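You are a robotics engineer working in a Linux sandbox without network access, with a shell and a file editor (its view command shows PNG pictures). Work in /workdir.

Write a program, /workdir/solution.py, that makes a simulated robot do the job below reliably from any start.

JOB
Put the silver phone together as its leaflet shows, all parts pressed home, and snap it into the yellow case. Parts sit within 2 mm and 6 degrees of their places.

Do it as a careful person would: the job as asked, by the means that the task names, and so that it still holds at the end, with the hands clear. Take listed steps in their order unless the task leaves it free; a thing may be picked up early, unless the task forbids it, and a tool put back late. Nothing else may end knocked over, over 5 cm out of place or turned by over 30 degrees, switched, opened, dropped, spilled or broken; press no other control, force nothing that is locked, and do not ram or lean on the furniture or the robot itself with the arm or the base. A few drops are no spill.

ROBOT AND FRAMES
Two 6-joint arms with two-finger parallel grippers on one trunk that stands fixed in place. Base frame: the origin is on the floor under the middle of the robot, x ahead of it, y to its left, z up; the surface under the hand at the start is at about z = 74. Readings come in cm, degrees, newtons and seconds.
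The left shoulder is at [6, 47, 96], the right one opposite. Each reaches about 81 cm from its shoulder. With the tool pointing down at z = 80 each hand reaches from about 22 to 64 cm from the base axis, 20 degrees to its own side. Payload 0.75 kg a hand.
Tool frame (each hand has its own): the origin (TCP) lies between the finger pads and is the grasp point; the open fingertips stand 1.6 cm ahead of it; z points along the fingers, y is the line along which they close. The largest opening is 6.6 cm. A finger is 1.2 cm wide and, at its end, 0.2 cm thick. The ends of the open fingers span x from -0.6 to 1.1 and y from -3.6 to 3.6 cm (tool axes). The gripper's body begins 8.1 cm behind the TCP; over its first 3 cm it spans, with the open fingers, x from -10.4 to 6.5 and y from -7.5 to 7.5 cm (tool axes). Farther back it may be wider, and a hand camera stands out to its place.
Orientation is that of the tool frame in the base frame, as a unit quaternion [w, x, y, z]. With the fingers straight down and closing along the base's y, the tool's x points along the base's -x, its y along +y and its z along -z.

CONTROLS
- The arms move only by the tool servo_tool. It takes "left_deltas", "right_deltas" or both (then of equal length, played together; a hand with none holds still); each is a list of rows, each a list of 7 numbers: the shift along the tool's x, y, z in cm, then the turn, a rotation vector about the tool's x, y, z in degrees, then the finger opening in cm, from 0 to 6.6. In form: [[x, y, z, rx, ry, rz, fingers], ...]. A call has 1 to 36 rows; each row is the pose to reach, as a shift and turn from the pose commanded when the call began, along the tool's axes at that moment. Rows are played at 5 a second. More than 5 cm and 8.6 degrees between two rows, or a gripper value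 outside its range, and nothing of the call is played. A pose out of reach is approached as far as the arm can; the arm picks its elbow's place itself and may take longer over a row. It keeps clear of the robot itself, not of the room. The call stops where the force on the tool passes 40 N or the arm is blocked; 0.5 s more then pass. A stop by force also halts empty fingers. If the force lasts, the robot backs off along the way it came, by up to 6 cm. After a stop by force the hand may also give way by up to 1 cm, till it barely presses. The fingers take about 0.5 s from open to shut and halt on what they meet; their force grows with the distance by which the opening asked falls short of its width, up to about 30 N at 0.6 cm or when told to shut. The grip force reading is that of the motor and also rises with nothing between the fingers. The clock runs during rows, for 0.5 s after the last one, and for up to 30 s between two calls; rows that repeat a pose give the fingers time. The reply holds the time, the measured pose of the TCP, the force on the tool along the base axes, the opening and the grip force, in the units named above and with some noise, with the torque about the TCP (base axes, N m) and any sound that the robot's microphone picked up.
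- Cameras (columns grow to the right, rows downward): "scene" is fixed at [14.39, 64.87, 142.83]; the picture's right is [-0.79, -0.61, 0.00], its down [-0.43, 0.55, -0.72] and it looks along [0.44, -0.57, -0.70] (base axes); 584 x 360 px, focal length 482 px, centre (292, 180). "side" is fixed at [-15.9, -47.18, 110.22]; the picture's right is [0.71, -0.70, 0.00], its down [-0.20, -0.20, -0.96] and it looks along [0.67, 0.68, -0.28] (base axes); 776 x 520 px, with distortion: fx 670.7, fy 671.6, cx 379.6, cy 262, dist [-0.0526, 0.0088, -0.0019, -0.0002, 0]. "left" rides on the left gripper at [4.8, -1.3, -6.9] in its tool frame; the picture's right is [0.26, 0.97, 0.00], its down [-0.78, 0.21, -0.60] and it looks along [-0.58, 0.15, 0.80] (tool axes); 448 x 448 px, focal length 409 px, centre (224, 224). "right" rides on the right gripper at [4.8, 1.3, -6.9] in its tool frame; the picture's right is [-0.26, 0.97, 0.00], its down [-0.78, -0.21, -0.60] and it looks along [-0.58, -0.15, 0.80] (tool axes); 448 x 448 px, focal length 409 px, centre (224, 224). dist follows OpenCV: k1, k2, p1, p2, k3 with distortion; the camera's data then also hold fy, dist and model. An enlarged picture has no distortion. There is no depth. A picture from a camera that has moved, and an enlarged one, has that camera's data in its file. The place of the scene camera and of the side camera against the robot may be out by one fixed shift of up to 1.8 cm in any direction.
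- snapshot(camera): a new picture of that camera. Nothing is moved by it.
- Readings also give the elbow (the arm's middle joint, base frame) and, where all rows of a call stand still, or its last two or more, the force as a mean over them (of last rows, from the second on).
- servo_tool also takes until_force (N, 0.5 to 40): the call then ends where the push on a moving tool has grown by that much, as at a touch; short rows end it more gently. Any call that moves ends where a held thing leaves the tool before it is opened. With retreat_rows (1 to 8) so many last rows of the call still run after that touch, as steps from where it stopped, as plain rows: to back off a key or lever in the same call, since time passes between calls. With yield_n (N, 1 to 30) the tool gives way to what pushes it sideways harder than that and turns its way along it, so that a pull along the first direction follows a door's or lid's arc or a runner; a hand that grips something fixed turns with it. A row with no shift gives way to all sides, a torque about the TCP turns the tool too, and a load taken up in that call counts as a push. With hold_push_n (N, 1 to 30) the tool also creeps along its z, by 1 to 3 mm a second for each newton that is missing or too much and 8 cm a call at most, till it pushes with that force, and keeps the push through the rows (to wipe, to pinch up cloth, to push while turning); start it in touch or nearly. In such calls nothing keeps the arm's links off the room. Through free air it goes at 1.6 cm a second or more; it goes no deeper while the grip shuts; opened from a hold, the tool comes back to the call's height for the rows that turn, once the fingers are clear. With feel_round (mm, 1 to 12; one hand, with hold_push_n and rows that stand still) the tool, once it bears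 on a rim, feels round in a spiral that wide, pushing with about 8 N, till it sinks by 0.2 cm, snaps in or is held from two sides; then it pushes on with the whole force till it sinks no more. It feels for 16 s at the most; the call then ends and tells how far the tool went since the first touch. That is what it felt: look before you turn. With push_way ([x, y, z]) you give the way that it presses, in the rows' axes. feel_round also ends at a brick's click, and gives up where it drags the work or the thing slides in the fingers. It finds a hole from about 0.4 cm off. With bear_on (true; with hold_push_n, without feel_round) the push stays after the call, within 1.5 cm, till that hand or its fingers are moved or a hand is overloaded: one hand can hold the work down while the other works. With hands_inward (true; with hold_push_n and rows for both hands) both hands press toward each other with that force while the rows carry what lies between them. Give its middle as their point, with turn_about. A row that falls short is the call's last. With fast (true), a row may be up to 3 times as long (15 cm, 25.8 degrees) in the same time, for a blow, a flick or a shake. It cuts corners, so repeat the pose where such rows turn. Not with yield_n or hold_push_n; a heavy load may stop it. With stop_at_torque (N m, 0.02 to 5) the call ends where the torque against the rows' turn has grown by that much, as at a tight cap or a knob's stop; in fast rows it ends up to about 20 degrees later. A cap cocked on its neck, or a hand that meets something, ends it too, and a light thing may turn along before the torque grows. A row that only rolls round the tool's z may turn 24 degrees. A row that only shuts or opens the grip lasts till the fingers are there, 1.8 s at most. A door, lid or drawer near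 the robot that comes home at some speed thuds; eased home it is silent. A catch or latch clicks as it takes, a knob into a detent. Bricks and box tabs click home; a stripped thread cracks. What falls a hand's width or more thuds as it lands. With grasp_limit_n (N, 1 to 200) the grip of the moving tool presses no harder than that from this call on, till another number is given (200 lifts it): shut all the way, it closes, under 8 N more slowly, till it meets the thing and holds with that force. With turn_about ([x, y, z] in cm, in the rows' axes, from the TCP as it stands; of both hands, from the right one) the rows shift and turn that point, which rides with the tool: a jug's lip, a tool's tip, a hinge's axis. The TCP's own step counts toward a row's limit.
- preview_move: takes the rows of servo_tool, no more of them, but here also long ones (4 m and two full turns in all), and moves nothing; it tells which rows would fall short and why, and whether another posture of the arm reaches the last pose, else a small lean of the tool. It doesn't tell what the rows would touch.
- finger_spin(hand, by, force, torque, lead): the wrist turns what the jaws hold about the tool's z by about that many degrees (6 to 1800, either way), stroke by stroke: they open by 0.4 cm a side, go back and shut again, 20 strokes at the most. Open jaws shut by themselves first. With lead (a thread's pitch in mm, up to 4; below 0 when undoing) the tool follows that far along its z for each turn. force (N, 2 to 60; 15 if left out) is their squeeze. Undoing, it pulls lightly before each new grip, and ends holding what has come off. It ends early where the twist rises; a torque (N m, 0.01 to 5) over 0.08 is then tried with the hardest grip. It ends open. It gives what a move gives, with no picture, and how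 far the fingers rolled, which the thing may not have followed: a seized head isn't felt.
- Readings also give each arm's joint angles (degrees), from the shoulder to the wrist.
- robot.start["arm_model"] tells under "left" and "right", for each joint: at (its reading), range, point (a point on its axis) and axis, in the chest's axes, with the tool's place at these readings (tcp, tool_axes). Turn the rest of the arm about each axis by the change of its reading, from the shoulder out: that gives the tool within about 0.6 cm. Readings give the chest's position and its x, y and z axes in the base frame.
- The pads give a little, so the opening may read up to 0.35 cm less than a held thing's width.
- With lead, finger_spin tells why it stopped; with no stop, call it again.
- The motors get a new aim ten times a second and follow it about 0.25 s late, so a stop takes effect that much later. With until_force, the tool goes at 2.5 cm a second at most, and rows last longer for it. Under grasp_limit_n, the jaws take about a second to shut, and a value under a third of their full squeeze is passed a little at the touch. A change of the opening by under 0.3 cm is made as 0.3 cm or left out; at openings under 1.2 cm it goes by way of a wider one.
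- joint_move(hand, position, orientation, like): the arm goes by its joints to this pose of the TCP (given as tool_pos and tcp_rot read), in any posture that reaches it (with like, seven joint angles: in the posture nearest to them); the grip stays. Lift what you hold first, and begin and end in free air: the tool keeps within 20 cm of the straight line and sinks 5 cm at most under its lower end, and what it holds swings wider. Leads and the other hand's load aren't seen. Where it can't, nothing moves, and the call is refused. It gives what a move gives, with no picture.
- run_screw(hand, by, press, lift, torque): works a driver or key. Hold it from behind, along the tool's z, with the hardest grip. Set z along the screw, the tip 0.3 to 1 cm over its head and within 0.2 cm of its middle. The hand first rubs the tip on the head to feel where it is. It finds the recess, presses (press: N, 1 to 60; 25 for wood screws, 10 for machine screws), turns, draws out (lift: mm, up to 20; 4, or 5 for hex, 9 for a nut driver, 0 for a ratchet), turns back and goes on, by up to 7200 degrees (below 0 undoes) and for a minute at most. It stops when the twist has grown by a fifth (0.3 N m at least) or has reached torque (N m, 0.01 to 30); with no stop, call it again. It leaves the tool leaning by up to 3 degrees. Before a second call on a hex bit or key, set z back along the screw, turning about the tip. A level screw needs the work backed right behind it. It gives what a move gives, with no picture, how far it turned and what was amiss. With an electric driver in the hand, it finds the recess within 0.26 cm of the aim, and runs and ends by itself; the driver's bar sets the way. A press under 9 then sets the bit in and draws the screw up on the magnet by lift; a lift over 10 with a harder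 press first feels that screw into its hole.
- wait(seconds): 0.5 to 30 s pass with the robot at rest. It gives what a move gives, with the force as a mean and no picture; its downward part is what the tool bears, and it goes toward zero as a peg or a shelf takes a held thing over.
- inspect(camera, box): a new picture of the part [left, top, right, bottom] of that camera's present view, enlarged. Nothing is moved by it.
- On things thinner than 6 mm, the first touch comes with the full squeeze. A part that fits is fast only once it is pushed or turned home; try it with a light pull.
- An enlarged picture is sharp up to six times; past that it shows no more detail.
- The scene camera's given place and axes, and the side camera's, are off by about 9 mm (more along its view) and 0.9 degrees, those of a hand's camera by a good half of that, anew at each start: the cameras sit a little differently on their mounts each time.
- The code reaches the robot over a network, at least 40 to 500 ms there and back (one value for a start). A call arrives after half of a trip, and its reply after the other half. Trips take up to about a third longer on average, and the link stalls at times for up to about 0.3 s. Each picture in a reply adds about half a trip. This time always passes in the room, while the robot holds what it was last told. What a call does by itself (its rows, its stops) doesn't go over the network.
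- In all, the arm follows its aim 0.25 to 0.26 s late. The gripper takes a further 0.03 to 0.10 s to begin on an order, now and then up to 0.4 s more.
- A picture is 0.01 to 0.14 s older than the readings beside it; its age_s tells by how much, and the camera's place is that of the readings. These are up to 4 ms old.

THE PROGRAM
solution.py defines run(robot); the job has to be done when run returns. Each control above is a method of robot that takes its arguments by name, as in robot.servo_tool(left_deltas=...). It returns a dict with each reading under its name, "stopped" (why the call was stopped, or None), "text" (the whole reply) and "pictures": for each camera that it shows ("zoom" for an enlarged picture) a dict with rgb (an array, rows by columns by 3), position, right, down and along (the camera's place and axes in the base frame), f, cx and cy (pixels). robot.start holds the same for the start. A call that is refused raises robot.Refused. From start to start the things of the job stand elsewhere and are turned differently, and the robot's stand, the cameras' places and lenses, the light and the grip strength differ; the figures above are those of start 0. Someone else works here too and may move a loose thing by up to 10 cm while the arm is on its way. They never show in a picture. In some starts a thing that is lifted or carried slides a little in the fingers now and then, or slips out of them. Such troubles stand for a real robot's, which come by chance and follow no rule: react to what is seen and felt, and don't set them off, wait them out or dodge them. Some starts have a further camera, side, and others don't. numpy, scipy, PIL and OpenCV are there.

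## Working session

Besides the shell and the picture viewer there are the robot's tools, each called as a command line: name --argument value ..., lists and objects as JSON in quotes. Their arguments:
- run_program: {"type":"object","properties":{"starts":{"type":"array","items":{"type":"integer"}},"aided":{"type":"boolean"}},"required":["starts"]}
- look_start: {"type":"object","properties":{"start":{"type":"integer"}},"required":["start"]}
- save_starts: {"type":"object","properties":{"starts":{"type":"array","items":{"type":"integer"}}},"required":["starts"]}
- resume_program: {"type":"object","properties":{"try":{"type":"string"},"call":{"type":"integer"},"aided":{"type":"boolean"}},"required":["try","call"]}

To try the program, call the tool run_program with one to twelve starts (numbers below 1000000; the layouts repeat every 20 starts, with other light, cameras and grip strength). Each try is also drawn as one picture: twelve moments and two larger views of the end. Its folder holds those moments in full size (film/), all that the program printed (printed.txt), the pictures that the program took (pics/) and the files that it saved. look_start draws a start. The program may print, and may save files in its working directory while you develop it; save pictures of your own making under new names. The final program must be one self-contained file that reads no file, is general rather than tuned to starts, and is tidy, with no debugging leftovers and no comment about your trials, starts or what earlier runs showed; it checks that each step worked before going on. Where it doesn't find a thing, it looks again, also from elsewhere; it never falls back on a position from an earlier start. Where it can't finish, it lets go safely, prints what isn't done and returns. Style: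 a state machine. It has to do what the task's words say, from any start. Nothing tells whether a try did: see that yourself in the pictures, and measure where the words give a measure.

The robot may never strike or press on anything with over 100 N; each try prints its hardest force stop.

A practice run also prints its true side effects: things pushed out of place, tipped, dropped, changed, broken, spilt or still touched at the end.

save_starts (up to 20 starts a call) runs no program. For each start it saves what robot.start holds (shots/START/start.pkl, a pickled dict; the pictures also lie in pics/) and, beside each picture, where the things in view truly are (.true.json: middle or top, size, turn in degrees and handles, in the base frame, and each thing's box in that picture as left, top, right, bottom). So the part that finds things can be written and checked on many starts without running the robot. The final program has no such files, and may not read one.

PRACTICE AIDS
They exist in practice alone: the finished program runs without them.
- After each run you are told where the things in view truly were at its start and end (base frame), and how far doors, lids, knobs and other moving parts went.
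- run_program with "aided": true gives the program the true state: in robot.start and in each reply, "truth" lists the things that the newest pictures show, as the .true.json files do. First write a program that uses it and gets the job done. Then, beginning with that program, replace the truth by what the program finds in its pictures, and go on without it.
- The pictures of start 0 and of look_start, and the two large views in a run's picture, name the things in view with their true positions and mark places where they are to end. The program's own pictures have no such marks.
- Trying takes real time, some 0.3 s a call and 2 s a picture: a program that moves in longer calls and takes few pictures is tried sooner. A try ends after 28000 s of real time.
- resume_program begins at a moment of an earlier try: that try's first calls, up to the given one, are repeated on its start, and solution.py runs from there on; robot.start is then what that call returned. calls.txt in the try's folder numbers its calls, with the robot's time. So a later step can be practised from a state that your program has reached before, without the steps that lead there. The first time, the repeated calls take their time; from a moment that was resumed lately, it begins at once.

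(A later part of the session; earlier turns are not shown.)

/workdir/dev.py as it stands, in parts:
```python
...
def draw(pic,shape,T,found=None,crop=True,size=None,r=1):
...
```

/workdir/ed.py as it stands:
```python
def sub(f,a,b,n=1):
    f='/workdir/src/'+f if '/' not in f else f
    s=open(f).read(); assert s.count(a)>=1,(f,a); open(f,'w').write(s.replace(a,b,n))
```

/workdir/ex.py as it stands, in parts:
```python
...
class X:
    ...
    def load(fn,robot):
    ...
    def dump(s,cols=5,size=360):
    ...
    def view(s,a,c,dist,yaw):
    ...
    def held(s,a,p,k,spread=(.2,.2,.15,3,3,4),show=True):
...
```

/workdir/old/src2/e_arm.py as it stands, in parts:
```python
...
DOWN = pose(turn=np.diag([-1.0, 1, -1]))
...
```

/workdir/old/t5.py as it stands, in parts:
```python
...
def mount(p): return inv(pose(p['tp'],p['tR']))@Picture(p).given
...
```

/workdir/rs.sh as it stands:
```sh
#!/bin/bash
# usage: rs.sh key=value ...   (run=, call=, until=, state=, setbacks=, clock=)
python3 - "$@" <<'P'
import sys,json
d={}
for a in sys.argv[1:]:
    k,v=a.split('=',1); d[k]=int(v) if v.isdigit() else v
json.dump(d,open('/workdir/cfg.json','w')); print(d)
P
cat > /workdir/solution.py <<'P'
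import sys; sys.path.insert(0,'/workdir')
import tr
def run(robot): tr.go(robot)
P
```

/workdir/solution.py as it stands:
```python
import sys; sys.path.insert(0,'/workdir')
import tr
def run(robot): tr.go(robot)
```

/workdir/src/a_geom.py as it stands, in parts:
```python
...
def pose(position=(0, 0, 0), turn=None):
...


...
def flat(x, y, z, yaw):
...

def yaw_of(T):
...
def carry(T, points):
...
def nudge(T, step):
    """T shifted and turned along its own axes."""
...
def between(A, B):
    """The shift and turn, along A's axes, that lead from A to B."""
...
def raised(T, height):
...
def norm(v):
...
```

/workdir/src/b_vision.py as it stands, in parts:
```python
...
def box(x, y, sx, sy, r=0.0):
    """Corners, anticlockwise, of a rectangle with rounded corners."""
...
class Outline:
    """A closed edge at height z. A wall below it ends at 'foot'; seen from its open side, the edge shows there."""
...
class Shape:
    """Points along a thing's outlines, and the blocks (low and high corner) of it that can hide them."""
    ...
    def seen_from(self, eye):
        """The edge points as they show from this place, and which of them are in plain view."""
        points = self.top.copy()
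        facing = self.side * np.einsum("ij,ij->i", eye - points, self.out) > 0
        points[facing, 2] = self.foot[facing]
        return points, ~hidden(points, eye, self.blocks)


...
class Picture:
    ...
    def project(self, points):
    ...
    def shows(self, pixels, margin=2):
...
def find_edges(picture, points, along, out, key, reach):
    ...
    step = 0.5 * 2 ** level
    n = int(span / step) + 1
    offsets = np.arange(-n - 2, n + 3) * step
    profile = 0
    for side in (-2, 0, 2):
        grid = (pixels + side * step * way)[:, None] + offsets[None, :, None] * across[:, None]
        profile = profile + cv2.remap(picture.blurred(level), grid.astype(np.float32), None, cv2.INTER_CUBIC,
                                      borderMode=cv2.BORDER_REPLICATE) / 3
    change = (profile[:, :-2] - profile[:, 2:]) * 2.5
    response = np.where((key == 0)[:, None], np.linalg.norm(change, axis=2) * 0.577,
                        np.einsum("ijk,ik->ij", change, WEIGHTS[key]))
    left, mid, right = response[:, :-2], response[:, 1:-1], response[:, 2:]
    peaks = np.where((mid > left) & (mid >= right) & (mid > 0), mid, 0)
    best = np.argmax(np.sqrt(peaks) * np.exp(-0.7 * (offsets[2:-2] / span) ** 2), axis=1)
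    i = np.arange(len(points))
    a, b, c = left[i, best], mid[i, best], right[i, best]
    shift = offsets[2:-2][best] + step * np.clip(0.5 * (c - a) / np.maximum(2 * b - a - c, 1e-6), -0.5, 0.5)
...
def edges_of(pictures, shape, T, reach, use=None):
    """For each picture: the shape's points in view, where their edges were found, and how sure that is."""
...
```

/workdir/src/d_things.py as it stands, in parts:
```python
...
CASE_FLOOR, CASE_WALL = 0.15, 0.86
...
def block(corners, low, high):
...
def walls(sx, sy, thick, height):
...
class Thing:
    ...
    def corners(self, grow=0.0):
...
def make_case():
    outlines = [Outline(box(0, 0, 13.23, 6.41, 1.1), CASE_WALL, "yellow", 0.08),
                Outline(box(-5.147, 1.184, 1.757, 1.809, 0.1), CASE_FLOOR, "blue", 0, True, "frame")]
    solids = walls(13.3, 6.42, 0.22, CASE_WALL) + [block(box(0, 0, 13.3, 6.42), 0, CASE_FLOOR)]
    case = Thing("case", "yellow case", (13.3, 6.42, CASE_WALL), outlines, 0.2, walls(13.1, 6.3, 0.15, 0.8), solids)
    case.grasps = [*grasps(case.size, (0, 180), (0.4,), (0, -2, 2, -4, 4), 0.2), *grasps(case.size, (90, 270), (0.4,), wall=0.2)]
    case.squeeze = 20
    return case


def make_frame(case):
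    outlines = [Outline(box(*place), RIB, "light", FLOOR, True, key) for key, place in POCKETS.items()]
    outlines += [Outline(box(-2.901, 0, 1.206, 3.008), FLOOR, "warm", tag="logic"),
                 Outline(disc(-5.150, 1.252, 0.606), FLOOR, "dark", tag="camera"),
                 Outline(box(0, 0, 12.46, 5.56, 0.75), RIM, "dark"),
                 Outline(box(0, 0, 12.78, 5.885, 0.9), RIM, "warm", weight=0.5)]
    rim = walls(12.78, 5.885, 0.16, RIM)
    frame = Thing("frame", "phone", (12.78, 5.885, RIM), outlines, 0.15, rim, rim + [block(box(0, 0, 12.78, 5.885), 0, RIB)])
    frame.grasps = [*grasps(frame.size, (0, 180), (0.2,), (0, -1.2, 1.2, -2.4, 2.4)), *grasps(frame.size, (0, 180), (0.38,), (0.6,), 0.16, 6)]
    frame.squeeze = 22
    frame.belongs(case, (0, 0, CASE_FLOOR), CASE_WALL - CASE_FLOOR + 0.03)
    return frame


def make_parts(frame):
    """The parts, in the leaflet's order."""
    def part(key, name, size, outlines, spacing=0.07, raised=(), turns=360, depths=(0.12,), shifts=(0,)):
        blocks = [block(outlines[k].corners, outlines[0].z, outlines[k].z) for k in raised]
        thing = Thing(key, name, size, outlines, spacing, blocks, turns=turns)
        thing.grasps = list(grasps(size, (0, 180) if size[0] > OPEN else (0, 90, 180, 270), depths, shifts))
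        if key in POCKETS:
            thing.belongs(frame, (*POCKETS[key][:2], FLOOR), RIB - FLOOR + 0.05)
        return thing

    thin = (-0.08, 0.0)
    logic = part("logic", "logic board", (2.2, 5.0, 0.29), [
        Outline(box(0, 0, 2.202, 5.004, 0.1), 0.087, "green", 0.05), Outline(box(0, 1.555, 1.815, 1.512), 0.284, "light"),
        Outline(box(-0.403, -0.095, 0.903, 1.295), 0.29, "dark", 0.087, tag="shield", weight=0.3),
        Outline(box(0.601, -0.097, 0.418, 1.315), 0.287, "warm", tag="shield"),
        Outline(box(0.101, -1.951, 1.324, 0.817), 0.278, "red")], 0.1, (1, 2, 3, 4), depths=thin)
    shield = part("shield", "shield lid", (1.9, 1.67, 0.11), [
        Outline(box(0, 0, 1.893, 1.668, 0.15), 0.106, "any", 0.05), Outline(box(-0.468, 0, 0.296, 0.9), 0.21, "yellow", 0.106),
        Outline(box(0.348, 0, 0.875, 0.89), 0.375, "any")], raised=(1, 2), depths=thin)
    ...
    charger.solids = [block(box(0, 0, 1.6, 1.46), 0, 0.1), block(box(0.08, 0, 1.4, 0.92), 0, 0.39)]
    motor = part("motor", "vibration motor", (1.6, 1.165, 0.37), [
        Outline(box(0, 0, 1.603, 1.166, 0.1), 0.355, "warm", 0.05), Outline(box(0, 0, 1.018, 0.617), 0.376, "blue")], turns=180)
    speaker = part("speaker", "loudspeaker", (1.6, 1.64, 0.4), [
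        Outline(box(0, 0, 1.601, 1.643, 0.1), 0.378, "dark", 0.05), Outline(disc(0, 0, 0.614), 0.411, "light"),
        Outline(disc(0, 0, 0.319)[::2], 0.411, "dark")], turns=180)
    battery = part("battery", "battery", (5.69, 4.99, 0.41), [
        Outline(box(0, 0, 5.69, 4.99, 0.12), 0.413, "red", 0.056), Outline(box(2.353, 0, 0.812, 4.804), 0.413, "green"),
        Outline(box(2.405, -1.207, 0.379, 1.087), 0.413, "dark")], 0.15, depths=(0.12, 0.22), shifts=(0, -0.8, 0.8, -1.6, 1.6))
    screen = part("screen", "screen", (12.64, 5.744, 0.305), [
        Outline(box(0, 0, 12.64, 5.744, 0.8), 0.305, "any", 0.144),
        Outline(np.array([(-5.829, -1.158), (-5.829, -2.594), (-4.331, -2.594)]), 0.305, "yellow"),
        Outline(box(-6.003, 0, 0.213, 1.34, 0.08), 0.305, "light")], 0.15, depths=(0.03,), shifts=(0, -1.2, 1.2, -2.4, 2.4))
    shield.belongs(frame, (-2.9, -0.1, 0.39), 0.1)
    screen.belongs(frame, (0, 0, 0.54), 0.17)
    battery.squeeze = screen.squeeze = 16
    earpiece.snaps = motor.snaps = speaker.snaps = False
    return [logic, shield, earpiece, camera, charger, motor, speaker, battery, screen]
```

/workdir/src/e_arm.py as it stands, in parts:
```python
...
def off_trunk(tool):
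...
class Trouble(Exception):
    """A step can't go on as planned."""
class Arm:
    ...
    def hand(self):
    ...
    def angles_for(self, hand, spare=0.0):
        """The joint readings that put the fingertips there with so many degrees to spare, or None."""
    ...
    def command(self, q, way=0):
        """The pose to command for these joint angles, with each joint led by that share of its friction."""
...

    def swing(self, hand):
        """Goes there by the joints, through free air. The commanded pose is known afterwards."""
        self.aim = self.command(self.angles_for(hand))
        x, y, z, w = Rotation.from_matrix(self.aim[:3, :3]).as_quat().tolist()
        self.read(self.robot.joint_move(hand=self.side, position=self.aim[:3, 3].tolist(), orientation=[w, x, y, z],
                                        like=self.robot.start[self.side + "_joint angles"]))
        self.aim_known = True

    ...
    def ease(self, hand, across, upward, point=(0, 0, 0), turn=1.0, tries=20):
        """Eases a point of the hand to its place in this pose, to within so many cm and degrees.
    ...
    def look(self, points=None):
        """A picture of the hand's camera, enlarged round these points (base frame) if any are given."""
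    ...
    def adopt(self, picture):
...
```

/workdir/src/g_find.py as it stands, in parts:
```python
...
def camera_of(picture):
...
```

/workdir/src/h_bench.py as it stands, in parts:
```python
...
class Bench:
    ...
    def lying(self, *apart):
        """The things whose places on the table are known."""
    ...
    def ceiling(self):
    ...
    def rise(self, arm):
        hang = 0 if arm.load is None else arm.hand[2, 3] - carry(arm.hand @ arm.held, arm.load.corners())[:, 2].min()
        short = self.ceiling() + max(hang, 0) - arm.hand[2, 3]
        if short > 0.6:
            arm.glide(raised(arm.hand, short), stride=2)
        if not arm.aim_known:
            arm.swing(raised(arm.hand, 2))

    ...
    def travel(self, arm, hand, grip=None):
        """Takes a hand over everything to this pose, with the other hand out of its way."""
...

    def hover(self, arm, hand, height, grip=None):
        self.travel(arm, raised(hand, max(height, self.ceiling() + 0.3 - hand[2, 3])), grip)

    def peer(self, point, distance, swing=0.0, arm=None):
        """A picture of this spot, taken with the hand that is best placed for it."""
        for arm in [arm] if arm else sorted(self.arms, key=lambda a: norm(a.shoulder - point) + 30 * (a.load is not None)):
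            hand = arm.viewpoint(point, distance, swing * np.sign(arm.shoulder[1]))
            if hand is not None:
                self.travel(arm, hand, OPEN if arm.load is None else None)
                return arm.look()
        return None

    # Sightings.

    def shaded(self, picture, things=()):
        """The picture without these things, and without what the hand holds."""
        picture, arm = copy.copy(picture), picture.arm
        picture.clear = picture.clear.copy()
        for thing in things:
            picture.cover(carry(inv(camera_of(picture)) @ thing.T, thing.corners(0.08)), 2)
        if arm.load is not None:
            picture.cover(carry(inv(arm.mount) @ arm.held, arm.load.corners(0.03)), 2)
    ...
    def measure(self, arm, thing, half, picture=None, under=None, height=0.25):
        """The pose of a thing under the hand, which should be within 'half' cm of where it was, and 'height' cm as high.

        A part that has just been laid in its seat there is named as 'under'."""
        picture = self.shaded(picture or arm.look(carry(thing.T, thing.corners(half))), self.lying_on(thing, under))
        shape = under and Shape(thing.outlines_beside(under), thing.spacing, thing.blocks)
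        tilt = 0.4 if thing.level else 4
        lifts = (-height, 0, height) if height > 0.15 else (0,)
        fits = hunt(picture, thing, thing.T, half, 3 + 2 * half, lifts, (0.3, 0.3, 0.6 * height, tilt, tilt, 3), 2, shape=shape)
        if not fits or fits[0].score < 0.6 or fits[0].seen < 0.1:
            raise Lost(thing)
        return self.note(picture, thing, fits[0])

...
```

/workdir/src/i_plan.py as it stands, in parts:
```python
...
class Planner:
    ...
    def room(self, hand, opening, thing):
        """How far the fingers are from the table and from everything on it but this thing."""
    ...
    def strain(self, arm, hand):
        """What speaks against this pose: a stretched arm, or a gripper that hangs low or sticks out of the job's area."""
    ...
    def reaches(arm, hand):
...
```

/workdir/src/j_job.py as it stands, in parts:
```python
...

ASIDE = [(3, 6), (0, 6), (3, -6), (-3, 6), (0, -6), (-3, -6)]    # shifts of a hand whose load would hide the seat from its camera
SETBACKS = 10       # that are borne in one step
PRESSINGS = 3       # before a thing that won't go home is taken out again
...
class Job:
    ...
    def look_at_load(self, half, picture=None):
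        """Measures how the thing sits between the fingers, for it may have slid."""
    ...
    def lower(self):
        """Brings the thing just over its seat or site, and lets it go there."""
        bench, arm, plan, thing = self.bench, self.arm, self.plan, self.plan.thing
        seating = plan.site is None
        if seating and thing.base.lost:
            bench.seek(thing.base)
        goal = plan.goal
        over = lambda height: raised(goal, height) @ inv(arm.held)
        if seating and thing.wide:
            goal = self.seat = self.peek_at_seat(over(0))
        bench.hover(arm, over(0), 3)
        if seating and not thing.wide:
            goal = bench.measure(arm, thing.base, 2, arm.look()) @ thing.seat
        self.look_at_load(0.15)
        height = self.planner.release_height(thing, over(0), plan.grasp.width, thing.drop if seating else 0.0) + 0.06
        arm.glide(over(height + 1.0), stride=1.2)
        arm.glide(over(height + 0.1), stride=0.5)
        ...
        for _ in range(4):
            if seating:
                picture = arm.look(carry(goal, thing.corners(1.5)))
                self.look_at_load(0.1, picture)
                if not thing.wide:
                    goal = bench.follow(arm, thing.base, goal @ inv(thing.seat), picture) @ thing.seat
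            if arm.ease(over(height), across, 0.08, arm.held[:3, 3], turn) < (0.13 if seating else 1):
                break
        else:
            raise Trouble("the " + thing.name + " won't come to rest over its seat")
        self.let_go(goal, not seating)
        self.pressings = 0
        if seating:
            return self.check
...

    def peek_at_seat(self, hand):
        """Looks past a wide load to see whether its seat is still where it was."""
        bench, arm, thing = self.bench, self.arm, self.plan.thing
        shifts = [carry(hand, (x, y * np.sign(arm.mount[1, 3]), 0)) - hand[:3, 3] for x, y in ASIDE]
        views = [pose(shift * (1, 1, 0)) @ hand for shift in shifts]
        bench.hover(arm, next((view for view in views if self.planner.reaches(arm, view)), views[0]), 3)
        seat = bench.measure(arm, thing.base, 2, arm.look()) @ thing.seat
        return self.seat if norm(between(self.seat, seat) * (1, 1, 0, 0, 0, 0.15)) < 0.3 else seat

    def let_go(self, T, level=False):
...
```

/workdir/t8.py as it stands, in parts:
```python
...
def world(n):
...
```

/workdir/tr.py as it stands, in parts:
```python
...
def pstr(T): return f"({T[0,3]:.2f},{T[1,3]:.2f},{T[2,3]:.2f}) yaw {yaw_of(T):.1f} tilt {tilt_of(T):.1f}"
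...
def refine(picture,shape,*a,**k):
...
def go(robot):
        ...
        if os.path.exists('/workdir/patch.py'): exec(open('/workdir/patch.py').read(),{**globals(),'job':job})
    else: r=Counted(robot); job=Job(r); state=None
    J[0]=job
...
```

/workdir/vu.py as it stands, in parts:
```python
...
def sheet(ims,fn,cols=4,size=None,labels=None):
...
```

View /workdir/v/a.jpg

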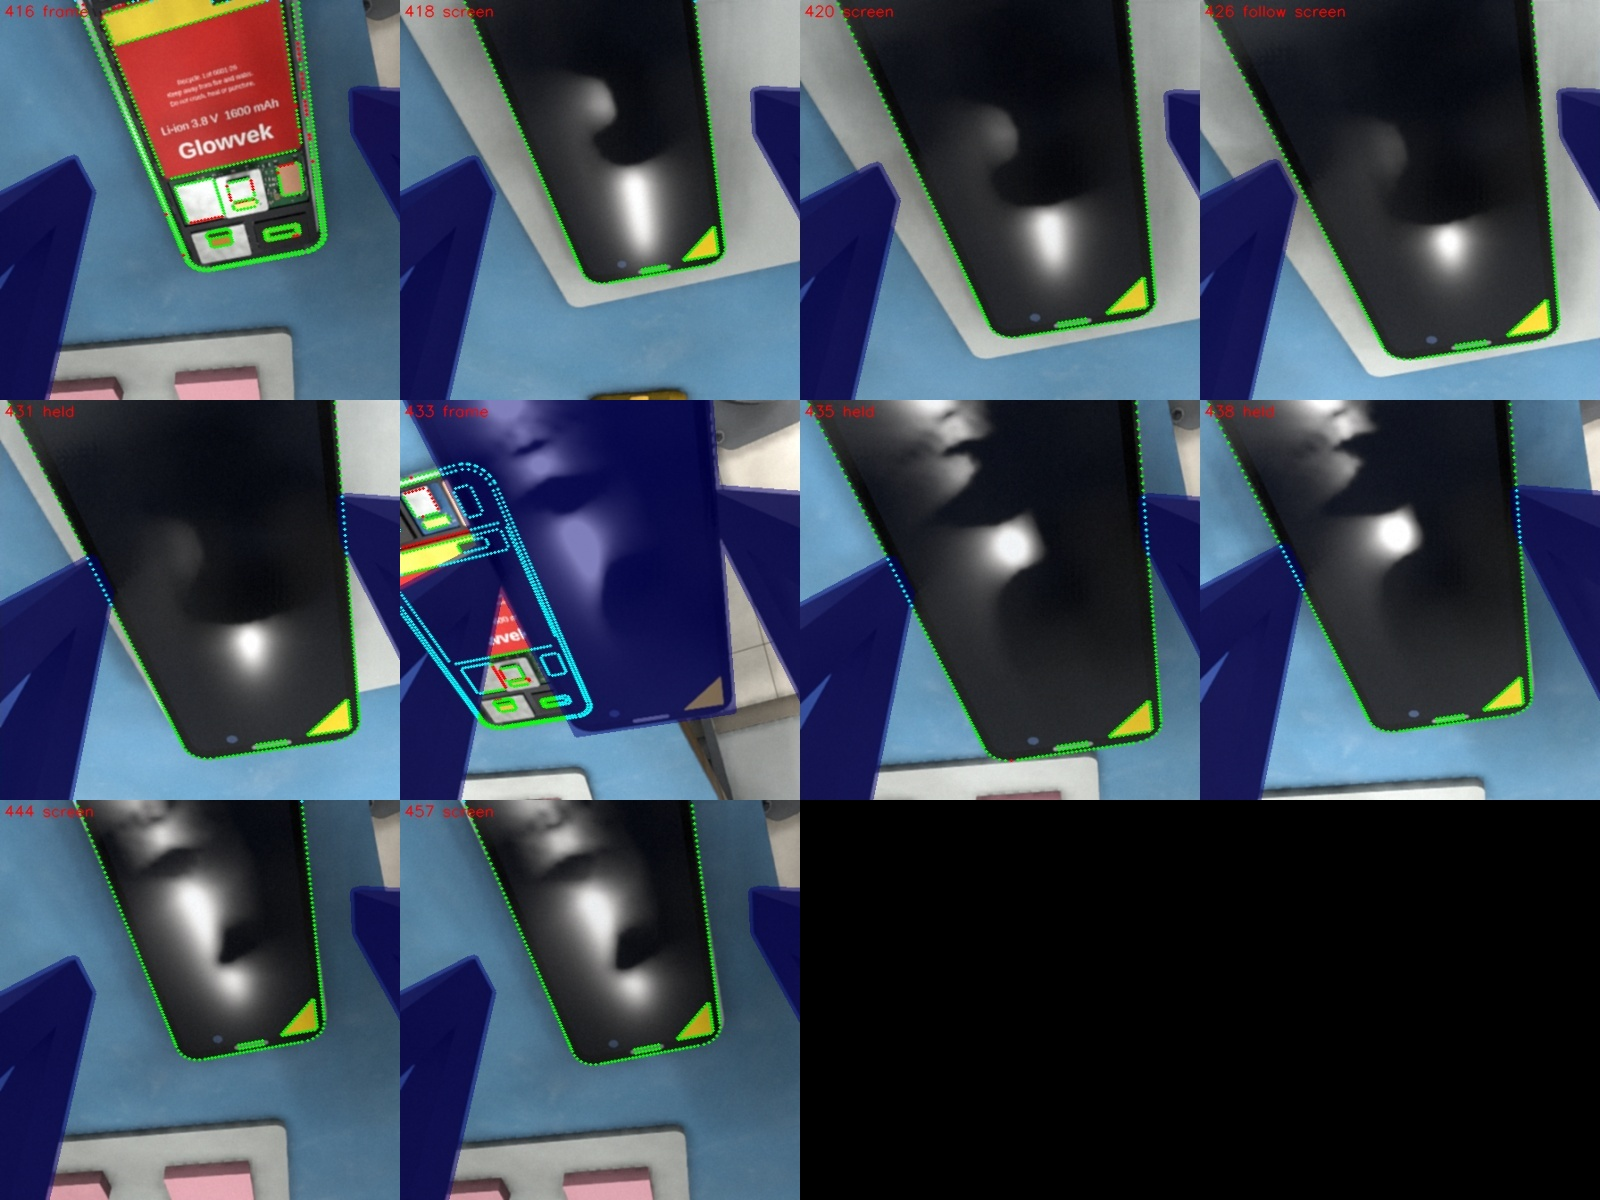

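```bash
cd /workdir && cat > patch.py <<'E'
def _hook(job=job):
    def choose(self):
        b=self.bench; arm=b.arms[1]; case=b.case; out=[]
        for sw,d,off in ((0,20,0),(-60,20,0),(50,20,0),(-110,20,0),(100,20,0),(0,13,-5),(-60,13,-5),(60,13,-5),(0,13,5),(-80,13,5)):
            try: p=b.peer(carry(case.T,(off,0,0.4)),d,sw,arm)
            except Trouble as e: print(e); continue
            if p is None: continue
            z=arm.look(carry(case.T,case.corners(0.5)) if off==0 else carry(case.T,np.array([(off+x,y,0.5) for x in(-2.5,2.5) for y in(-3.5,3.5)])))
            C=camera_of(z); z.arm=None; z.blurs={}; out.append((z,C))
        pickle.dump((out,case.T),open('out.pkl','wb')); raise Stop
    Job.choose=choose
_hook()
E
./rs.sh run=040_start8 call=479; sed -i 's/^        state=getattr(job,CFG.get(.state.) or name)$//; s/^    else: r=Counted(robot); job=Job(r); state=None/        state=getattr(job,CFG.get("state") or name)\n&/' tr.py; sed -n '/^def go/,$p' tr.py; head -c 2500 pm.py
```

```text
{'run': '040_start8', 'call': 479}
def go(robot):
    if CFG.get('run'):
        job,name,truth=pickle.load(open(f"/workdir/runs/{CFG['run']}/ck_{CFG['call']}.pkl",'rb')); r=Counted(robot,CFG['call']); r.truth={**truth,**r.truth}; attach(job,r)

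        if os.path.exists('/workdir/patch.py'): exec(open('/workdir/patch.py').read(),{**globals(),'job':job})
        state=getattr(job,CFG.get("state") or name)
    else: r=Counted(robot); job=Job(r); state=None
    J[0]=job
    try: job.run(state)
    except Stop: print('stopped by cfg')
    except Exception: traceback.print_exc(); flush('crash')
    pickle.dump(REC,open('rec.pkl','wb'))
    print('calls',r.n,'pics',r.pics,'clock',round(r.clock))head: cannot open 'pm.py' for reading: No such file or directory
```

resume_program --try "040_start8" --call 479 --aided true

```text
start 8: the program ran to its end; ended at 724 s after 33 calls; force stops 0; side effects: none; picture: runs/046_start8/film.png
truly, at the start (base frame, cm): yellow phone case middle [54.5, -4.5, 74.4], turned -92.0 degrees; earpiece speaker middle [43.3, 24.4, 75.5], turned -16.0 degrees; square loudspeaker middle [44.0, -30.0, 75.5], turned -94.0 degrees; vibration motor middle [44.7, -35.4, 75.5], turned -2.0 degrees; silver phone frame middle [44.3, -3.4, 74.3], turned -77.0 degrees; green logic board middle [48.0, 12.1, 75.4], turned -106.0 degrees; steel shield lid middle [50.9, 17.0, 75.4], turned -92.0 degrees; camera module middle [51.9, 21.9, 75.5], turned -115.0 degrees; blue charging board middle [43.2, -24.5, 75.5], turned -74.0 degrees; slim red battery middle [47.6, -19.9, 74.6], turned 66.0 degrees; black touch screen middle [52.4, -28.8, 75.4], turned -85.0 degrees; square parts board middle [48.9, -29.3, 74.6], turned -82.0 degrees; square parts board middle [45.8, 18.0, 74.6], turned -106.0 degrees; smartphone leaflet middle [76.0, -2.9, 87.3], turned -71.0 degrees
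truly, at the end (base frame, cm): yellow phone case middle [38.5, -13.2, 74.4], turned -132.0 degrees; earpiece speaker middle [33.4, 5.7, 74.3], turned -99.0 degrees; square loudspeaker middle [34.7, -5.0, 74.4], turned 81.0 degrees; vibration motor middle [31.4, -4.5, 74.3], turned -99.0 degrees; silver phone frame middle [33.9, 0.4, 74.3], turned -99.0 degrees; green logic board middle [34.3, 3.3, 74.3], turned -98.0 degrees; steel shield lid middle [34.2, 3.3, 74.5], turned -98.0 degrees; camera module middle [35.9, 5.3, 74.3], turned -99.0 degrees; blue charging board middle [32.9, -4.7, 74.3], turned -97.0 degrees; slim red battery middle [33.7, -0.9, 74.3], turned -98.0 degrees; black touch screen middle [33.9, 0.4, 74.7], turned -100.0 degrees; square parts board middle [48.9, -29.3, 74.6], turned -82.0 degrees; green lead middle [40.9, 45.5, 74.2]; square parts board middle [45.8, 18.0, 74.6], turned -106.0 degrees; green plug middle [52.2, 42.1, 74.5], turned -90.0 degrees; green plug middle [52.2, 48.9, 74.5], turned -90.0 degrees
stopped by cfg
calls 512 pics 20 clock 723
```

```bash
cd /workdir && cat > x1.py <<'E'
from dev import *
out,T=pickle.load(open('runs/046_start8/out.pkl','rb')); case=make_case()
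ims=[]
for z,C in out:
    f=refine(z,case.shape,inv(C)@T,(.3,.3,.3,1,1,2),0.3); print(np.round(between(T,C@f.T),2),round(f.score,2),z.rgb.shape)
    ims.append(z.rgb.astype(np.uint8))
sheet([ims[i] for i in (0,1,5,6,7,9)],'v/a.jpg',3,520,list('015679'))
E
python3 x1.py; ls old
```

```text
[ 0.02  0.04 -0.05  0.01  1.25  0.01] 0.77 (448, 448, 3)
[ 0.    0.03 -0.08  0.8   1.24 -0.38] 0.82 (448, 448, 3)
[ 0.    0.05  0.   -2.48  0.25 -0.  ] 0.79 (448, 448, 3)
[-0.05  0.06  0.05  2.41 -0.25  0.24] 0.9 (448, 448, 3)
[-0.03  0.08 -0.02 -2.81 -0.32 -0.22] 0.86 (448, 448, 3)
[-0.04  0.03 -0.1   0.24 -0.24 -0.15] 0.79 (448, 448, 3)
[-0.04  0.02 -0.06 -0.07 -0.11  0.05] 0.84 (448, 448, 3)
[ 0.01  0.04 -0.05 -1.01  0.   -0.06] 0.79 (448, 448, 3)
[-0.03  0.04 -0.07 -0.31  0.14  0.01] 0.99 (448, 448, 3)
[ 0.01  0.01 -0.1  -0.06  0.09  0.11] 0.93 (448, 448, 3)
ba.py
cen.py
ex.py
pm.py
pv.pkl
pv2.pkl
src2
t1.py
t10.py
t11.py
t12.py
t13.py
t14.py
t15.py
t16.py
t17.py
t18.py
t19.py
t2.py
t3.py
t4.py
t5.py
t6.py
t7.py
t8.py
t9.py
views12.pkl
x0.py
x1.py
```

View /workdir/v/a.jpg

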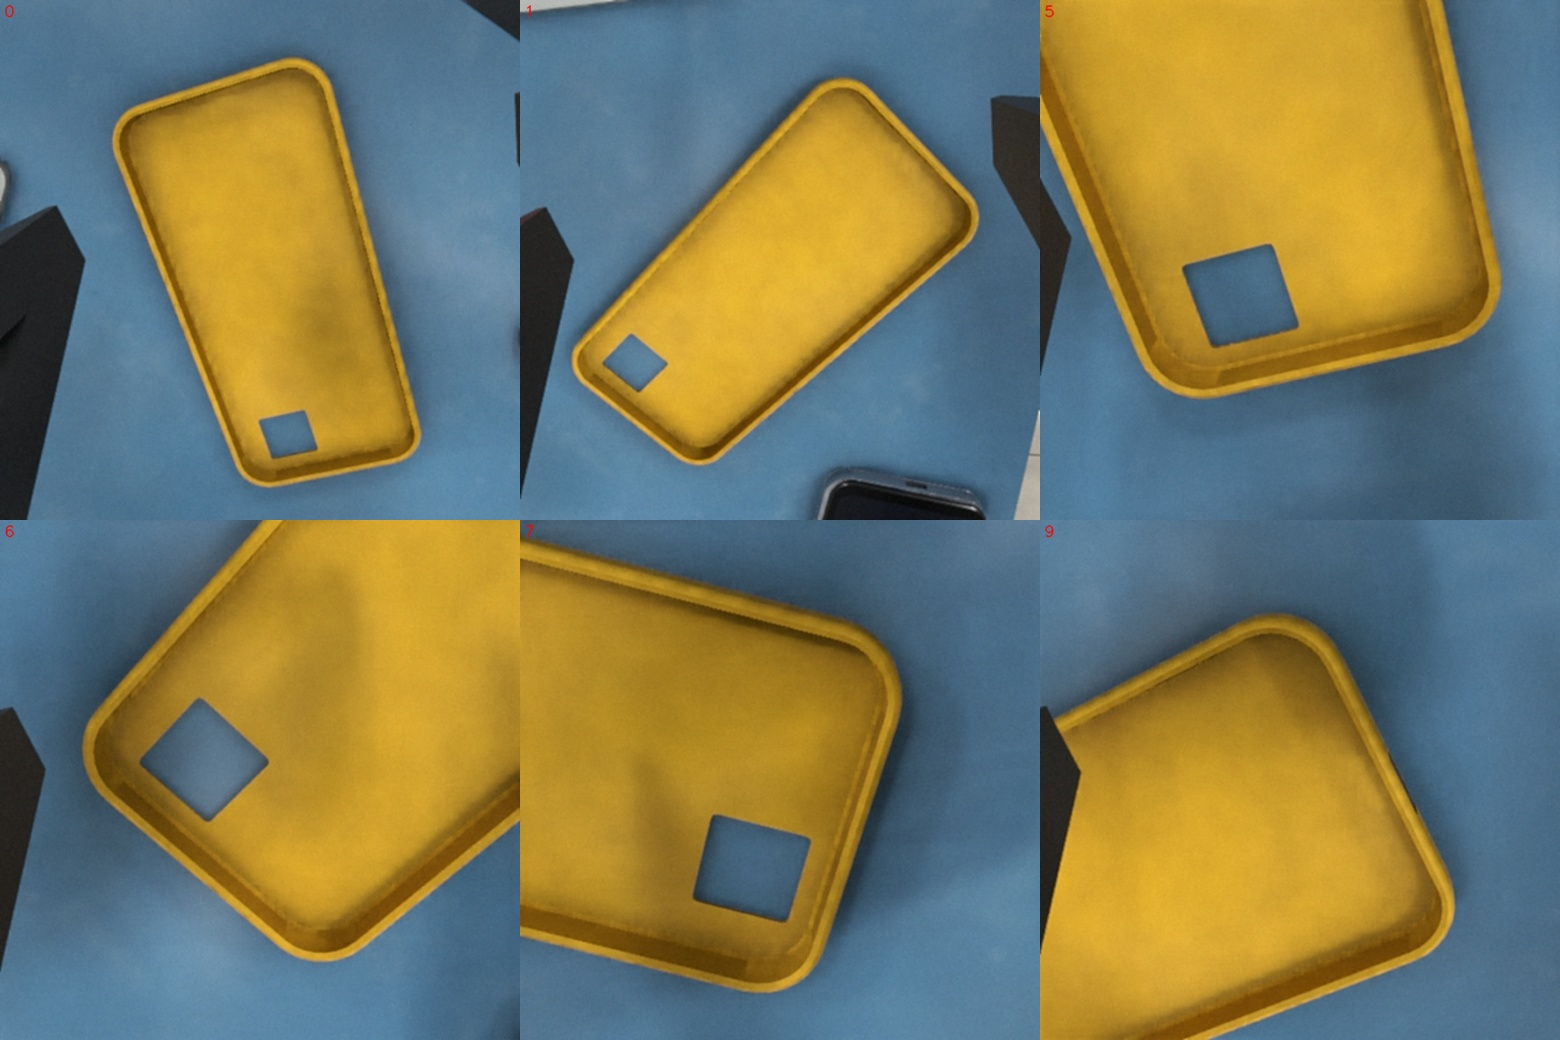

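```bash
cd /workdir && cat > x2.py <<'E'
from dev import *
out,T0=pickle.load(open('runs/046_start8/out.pkl','rb')); case=make_case()
names='sx sy r top foot hx hy hsx hsy htop hfoot'.split()
p0=np.array([13.23,6.41,1.1,0.86,0.08,-5.147,1.184,1.757,1.809,0.15,0.0])
def outl(p): return [Outline(box(0,0,p[0],p[1],p[2]),p[3],'yellow',p[4]),Outline(box(p[5],p[6],p[7],p[8]),p[9],'blue',p[10],True)]
counts=Shape(outl(p0),0.1).counts
def shape(p): return Shape(outl(p),0.1,case.blocks,counts)
x=np.r_[p0,np.zeros(3),np.zeros(6*len(out))]
def poses(x): return [inv(nudge(C,x[14+6*k:20+6*k]))@flat(T0[0,3]+x[11],T0[1,3]+x[12],TABLE,yaw_of(T0)+x[13]) for k,(z,C) in enumerate(out)]
for reach in (0.3,0.2,0.12,0.06,0.04):
    sh=shape(x); obs=[]
    for (z,C),T in zip(out,poses(x)):
        for _,i,pts,px,ac,sure,span in edges_of([z],sh,T,reach): obs.append((i,pts[:,2]!=sh.top[i,2],px,ac,sure))
    def res(x):
        sh=shape(x); r=[]
        for (z,C),T,(i,ft,px,ac,sure) in zip(out,poses(x),obs):
            P=sh.top[i].copy(); P[ft,2]=sh.foot[i][ft]; r.append(np.einsum('ij,ij->i',px-z.project(carry(T,P)),ac)*sure)
        return np.concatenate(r+[(x[14:].reshape(-1,6)/(.03,.03,.03,.08,.08,.08)).ravel()*1.5,(x[:11]-p0)/0.3])
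    s=least_squares(res,x,loss='soft_l1',f_scale=1.0,x_scale=0.1,max_nfev=8); x=s.x
    print(reach,dict(zip(names,np.round(x[:11],3).tolist())),np.round(x[11:14],2),np.round(np.percentile(np.abs(s.fun),(50,90)),2))
print(np.round(x[14:].reshape(-1,6),2))
sh=Shape(outl(x),0.2,case.blocks); ims=[]
for (z,C),T in zip(out,poses(x)):
    f=refine(z,sh,T,(.3,.3,.3,3,3,2),0.3); print(np.round(between(T,f.T),2),round(f.score,2)); ims.append(draw(z,sh,f.T,f.found,False,400))
sheet(ims,'v/a.jpg',4,400,list('0123456789'))
E
time python3 x2.py
```

```text
0.3 {'sx': 13.285, 'sy': 6.374, 'r': 1.126, 'top': 0.836, 'foot': 0.328, 'hx': -5.157, 'hy': 1.248, 'hsx': 1.705, 'hsy': 1.708, 'htop': 0.169, 'hfoot': 0.13} [ 0.03 -0.03 -0.02] [0.12 0.33]
0.2 {'sx': 13.292, 'sy': 6.376, 'r': 1.118, 'top': 0.823, 'foot': 0.249, 'hx': -5.156, 'hy': 1.247, 'hsx': 1.71, 'hsy': 1.712, 'htop': 0.17, 'hfoot': 0.127} [ 0.03 -0.03 -0.03] [0.13 0.35]
0.12 {'sx': 13.292, 'sy': 6.376, 'r': 1.118, 'top': 0.824, 'foot': 0.245, 'hx': -5.156, 'hy': 1.247, 'hsx': 1.711, 'hsy': 1.712, 'htop': 0.171, 'hfoot': 0.13} [ 0.02 -0.03 -0.03] [0.14 0.36]
0.06 {'sx': 13.293, 'sy': 6.375, 'r': 1.12, 'top': 0.823, 'foot': 0.242, 'hx': -5.157, 'hy': 1.247, 'hsx': 1.71, 'hsy': 1.711, 'htop': 0.17, 'hfoot': 0.129} [ 0.02 -0.03 -0.03] [0.14 0.36]
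0.04 {'sx': 13.293, 'sy': 6.375, 'r': 1.12, 'top': 0.823, 'foot': 0.243, 'hx': -5.157, 'hy': 1.247, 'hsx': 1.711, 'hsy': 1.711, 'htop': 0.17, 'hfoot': 0.128} [ 0.02 -0.03 -0.03] [0.14 0.36]
[[-0.01 -0.    0.01  0.03 -0.02 -0.03]
 [ 0.    0.   -0.02  0.03  0.02  0.05]
 [-0.    0.   -0.01 -0.   -0.01 -0.05]
 [ 0.03  0.02  0.02  0.01  0.06  0.08]
 [-0.03 -0.01 -0.01 -0.    0.   -0.02]
 [-0.01  0.03 -0.   -0.02  0.02 -0.05]
 [-0.01 -0.    0.02  0.02 -0.04  0.05]
 [ 0.02  0.04  0.04 -0.02  0.03 -0.02]
 [-0.   -0.   -0.01  0.01 -0.01 -0.  ]
 [ 0.01  0.01  0.01  0.    0.01  0.02]]
[ 0.   -0.   -0.    0.04  0.08  0.01] 1.0
[ 0.   -0.   -0.01 -0.06  0.19 -0.03] 1.0
[ 0.    0.   -0.01  0.14  0.08  0.04] 1.0
[-0.   -0.01 -0.01 -0.46 -0.02  0.02] 1.0
[-0.   -0.    0.01 -0.39 -0.04 -0.05] 1.0
[-0.   -0.01 -0.01  0.31  0.02 -0.1 ] 1.0
[ 0.    0.01 -0.01 -0.04  0.17  0.1 ] 1.0
[ 0.   -0.    0.   -0.02  0.04  0.02] 1.0
[-0.   -0.    0.02 -0.29  0.21  0.04] 1.0
[ 0.   -0.01 -0.03 -0.49 -0.01  0.11] 0.91
real	0m6.976s
user	0m9.241s
sys	0m0.104s
```

```bash
cd /workdir && echo > patch.py && python3 - <<'E'
from ed import sub
sub('d_things.py','Outline(box(0, 0, 13.23, 6.41, 1.1), CASE_WALL, "yellow", 0.08)','Outline(box(0, 0, 13.293, 6.375, 1.12), 0.823, "yellow", 0.243)')
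sub('d_things.py','Outline(box(-5.147, 1.184, 1.757, 1.809, 0.1), CASE_FLOOR, "blue", 0, True, "frame")','Outline(box(-5.157, 1.247, 1.71, 1.71), 0.17, "blue", 0.128, True, "frame")')
sub('d_things.py','walls(13.3, 6.42, 0.22, CASE_WALL) + [block(box(0, 0, 13.3, 6.42), 0, CASE_FLOOR)]','walls(13.3, 6.38, 0.21, CASE_WALL) + [block(box(0, 0, 13.3, 6.38), 0, CASE_FLOOR)]')
sub('d_things.py','(13.3, 6.42, CASE_WALL), outlines, 0.2, walls(13.1, 6.3, 0.15, 0.8)','(13.3, 6.38, CASE_WALL), outlines, 0.2, walls(13.1, 6.2, 0.12, 0.8)')
sub('d_things.py','CASE_WALL - CASE_FLOOR + 0.03)','CASE_WALL - CASE_FLOOR + 0.13)')
sub('d_things.py','depths=(0.12,), shifts=(0,)):','depths=(0.07,), shifts=(0,)):')
sub('d_things.py','thin = (-0.08, 0.0)','thin = (-0.19, -0.13)       # a thin board is held fast only if the fingertips reach well below it')
sub('d_things.py','depths=(0.12, 0.22)','depths=(0.09, 0.17)')
sub('d_things.py','depths=(0.03,)','depths=(0.0, 0.06)')
sub('d_things.py','(0, 0, 0.54), 0.17)','(0, 0, 0.54), 0.3)')
sub('b_vision.py','change = (profile[:, :-2] - profile[:, 2:]) * 2.5','gain = np.clip(100 / (profile.mean((1, 2), keepdims=True) + 1), 1, 2.2)       # for edges that lie in shadow\n    change = (profile[:, :-2] - profile[:, 2:]) * 2.5 * gain')
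E
python3 - <<'E'
from dev import *
for n in range(20):
    class R: start=pickle.load(open(f'/workdir/shots/{n}/start.pkl','rb'))
    for s in('left','right'):
        a=Arm(R,s)
        if a.angles_for(raised(a.hand,2)) is None: print(n,s,a.hand[:3,3],a.q,off_trunk(a.tool),a.limits.T)
E
```

```text
9 left [ 28.65   0.85 104.57] [ 63.45  40.65  27.33   0.18 112.85  63.35] 22.953114594926475 [[-175. -104.    2. -175. -105. -175.]
 [ 175.   70.  178.  175.  126.  175.]]
10 left [ 28.63   1.26 104.48] [ 63.3   38.34  31.74   0.03 110.71  63.18] 22.868222141781473 [[-175. -104.    2. -175. -105. -175.]
 [ 175.   70.  178.  175.  126.  175.]]
```

```bash
cd /workdir && python3 - <<'E'
from ed import sub
sub('e_arm.py','''    def swing(self, hand):
        """Goes there by the joints, through free air. The commanded pose is known afterwards."""
        self.aim = self.command(self.angles_for(hand))
''','''    def reset_aim(self):
        """Goes a little higher by the joints, through free air. The commanded pose is known afterwards."""
        q = self.angles_for(raised(self.hand, 2))
        self.aim = self.command(self.q if q is None else q)
''')
sub('h_bench.py','arm.swing(raised(arm.hand, 2))','arm.reset_aim()')
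sub('h_bench.py','''    # Sightings.
''','''    def vantage(self, arm, hand, thing):
        """A pose beside this one from which the hand's camera sees much of the thing, past the fingers and their load."""
        picture = self.shaded(arm.adopt(copy.deepcopy(arm.lens)))

        def worth(view):
            points = carry(inv(view @ arm.mount) @ thing.T, thing.shape.top)
            return min(0.4, picture.shows(picture.project(points)).mean()) - 0.012 * norm(view[:3, 3] - hand[:3, 3])

        views = [pose(hand[:3, :3] @ (x, y, 0) * (1, 1, 0)) @ hand for x in (-3, 0, 2, 4) for y in (-6, -3, 0, 3, 6)]
        return next((view for view in sorted(views, key=worth, reverse=True) if arm.angles_for(view, 8) is not None), hand)

    # Sightings.
''')
sub('h_bench.py','''    def hover(self, arm, hand, height, grip=None):
        self.travel(arm, raised(hand, max(height, self.ceiling() + 0.3 - hand[2, 3])), grip)
''','''    def above(self, hand, height=3):
        return raised(hand, max(height, self.ceiling() + 0.3 - hand[2, 3]))

    def hover(self, arm, hand, height=3, grip=None):
        self.travel(arm, self.above(hand, height), grip)
''')
sub('j_job.py','''ASIDE = [(3, 6), (0, 6), (3, -6), (-3, 6), (0, -6), (-3, -6)]    # shifts of a hand whose load would hide the seat from its camera
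''','')
sub('j_job.py','''        if seating and thing.wide:
            goal = self.seat = self.peek_at_seat(over(0))
        bench.hover(arm, over(0), 3)
        if seating and not thing.wide:
            goal = bench.measure(arm, thing.base, 2, arm.look()) @ thing.seat
        self.look_at_load(0.15)
''','''        if seating:
            goal = self.seat = self.peek_at_seat(over(0))
        bench.hover(arm, over(0))
        self.look_at_load(0.15)
''')
sub('j_job.py','''            if arm.ease(over(height), across, 0.08, arm.held[:3, 3], turn) < (0.13 if seating else 1):
                break
        else:
''','''            if arm.ease(over(height), across, 0.08, arm.held[:3, 3], turn) < (0.13 if seating else 1):
                break
            if arm.hand[2, 3] > over(height + 0.15)[2, 3]:
                raise Trouble("something is in the way of the " + thing.name)
        else:
''')
sub('j_job.py','''        """Looks past a wide load to see whether its seat is still where it was."""
        bench, arm, thing = self.bench, self.arm, self.plan.thing
        shifts = [carry(hand, (x, y * np.sign(arm.mount[1, 3]), 0)) - hand[:3, 3] for x, y in ASIDE]
        views = [pose(shift * (1, 1, 0)) @ hand for shift in shifts]
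        bench.hover(arm, next((view for view in views if self.planner.reaches(arm, view)), views[0]), 3)
        seat = bench.measure(arm, thing.base, 2, arm.look()) @ thing.seat
        return self.seat if norm(between(self.seat, seat) * (1, 1, 0, 0, 0, 0.15)) < 0.3 else seat
''','''        """Looks past the load at its seat. Under a wide one, the earlier and fuller view counts if the seat hasn't moved."""
        bench, arm, thing = self.bench, self.arm, self.plan.thing
        bench.travel(arm, bench.vantage(arm, bench.above(hand), thing.base))
        seat = bench.measure(arm, thing.base, 2, arm.look(), height=0.14) @ thing.seat
        return self.seat if thing.wide and norm(between(self.seat, seat) * (1, 1, 0, 0, 0, 0.15)) < 0.3 else seat
''')
sub('h_bench.py','fits[0].seen < 0.1:','fits[0].seen < 0.06:')
E
cat > x1.py <<'E'
from t8 import *
job=world(13); b=job.bench; P=job.planner; t=b.battery
print(pstr(t.T), pstr(b.frame.T), pstr(b.case.T))
for o in b.lying(t):
    if norm(o.T[:2,3]-t.T[:2,3])<9: print(o.key,pstr(o.T),o.size)
rows=[]
for g in t.grasps:
    h=t.T@g.hand
    for a in b.arms:
        s=P.strain(a,h)
        if s<np.inf: rows.append((round(min(P.room(h,o,t) for o in(g.width,g.opening)),2),a.side,g.lean,g.hand[:3,3],round(yaw_of(g.hand@DOWN)),g.opening,P.reaches(a,h)))
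rows.sort(key=lambda r:-r[0]); print(len(rows)); [print(r) for r in rows[:8]]
E
python3 x1.py; python3 t8.py 13; rm -f log.txt ck_*.pkl
```

```text
(28.70,6.50,74.00) yaw 129.0 tilt 0.0 (23.70,-9.80,74.00) yaw -76.0 tilt 0.0 (41.50,-9.70,74.00) yaw -78.0 tilt 0.0
board (32.50,12.50,74.00) yaw -108.0 tilt 0.0 [17.   17.    0.47]
riser (34.60,6.60,74.47) yaw -108.0 tilt 0.0 [1.7  4.5  0.83]
logic (34.60,6.60,75.30) yaw -108.0 tilt 0.0 [2.2  5.   0.29]
584
(np.float64(-0.18), 'left', 0, array([0.  , 0.  , 0.17]), 0, 6.390000000000001, False)
(np.float64(-0.18), 'left', 0, array([0.  , 0.  , 0.17]), 0, 5.69, False)
(np.float64(-0.18), 'left', 0, array([-0.8 ,  0.  ,  0.17]), 0, 6.390000000000001, False)
(np.float64(-0.18), 'right', 0, array([-0.8 ,  0.  ,  0.17]), 0, 6.390000000000001, False)
(np.float64(-0.18), 'left', 0, array([-0.8 ,  0.  ,  0.17]), 0, 5.69, False)
(np.float64(-0.18), 'right', 0, array([-0.8 ,  0.  ,  0.17]), 0, 5.69, False)
(np.float64(-0.18), 'left', 0, array([0.8 , 0.  , 0.17]), 0, 6.390000000000001, False)
(np.float64(-0.18), 'left', 0, array([0.8 , 0.  , 0.17]), 0, 5.69, False)
13 fram:r12 39>47@(30,-6,-76) | logi:l 49>55 | shie:l 48>55 | earp:l 37>52 | came:l 45>53 | char:r 34>44 | moto:r 26>43 | spea:r 29>46 | FAIL there is no way to move the battery 14s
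```

```bash
cd /workdir && ./rs.sh setbacks=3 clock=1500
```

```text
{'setbacks': 3, 'clock': 1500}
```

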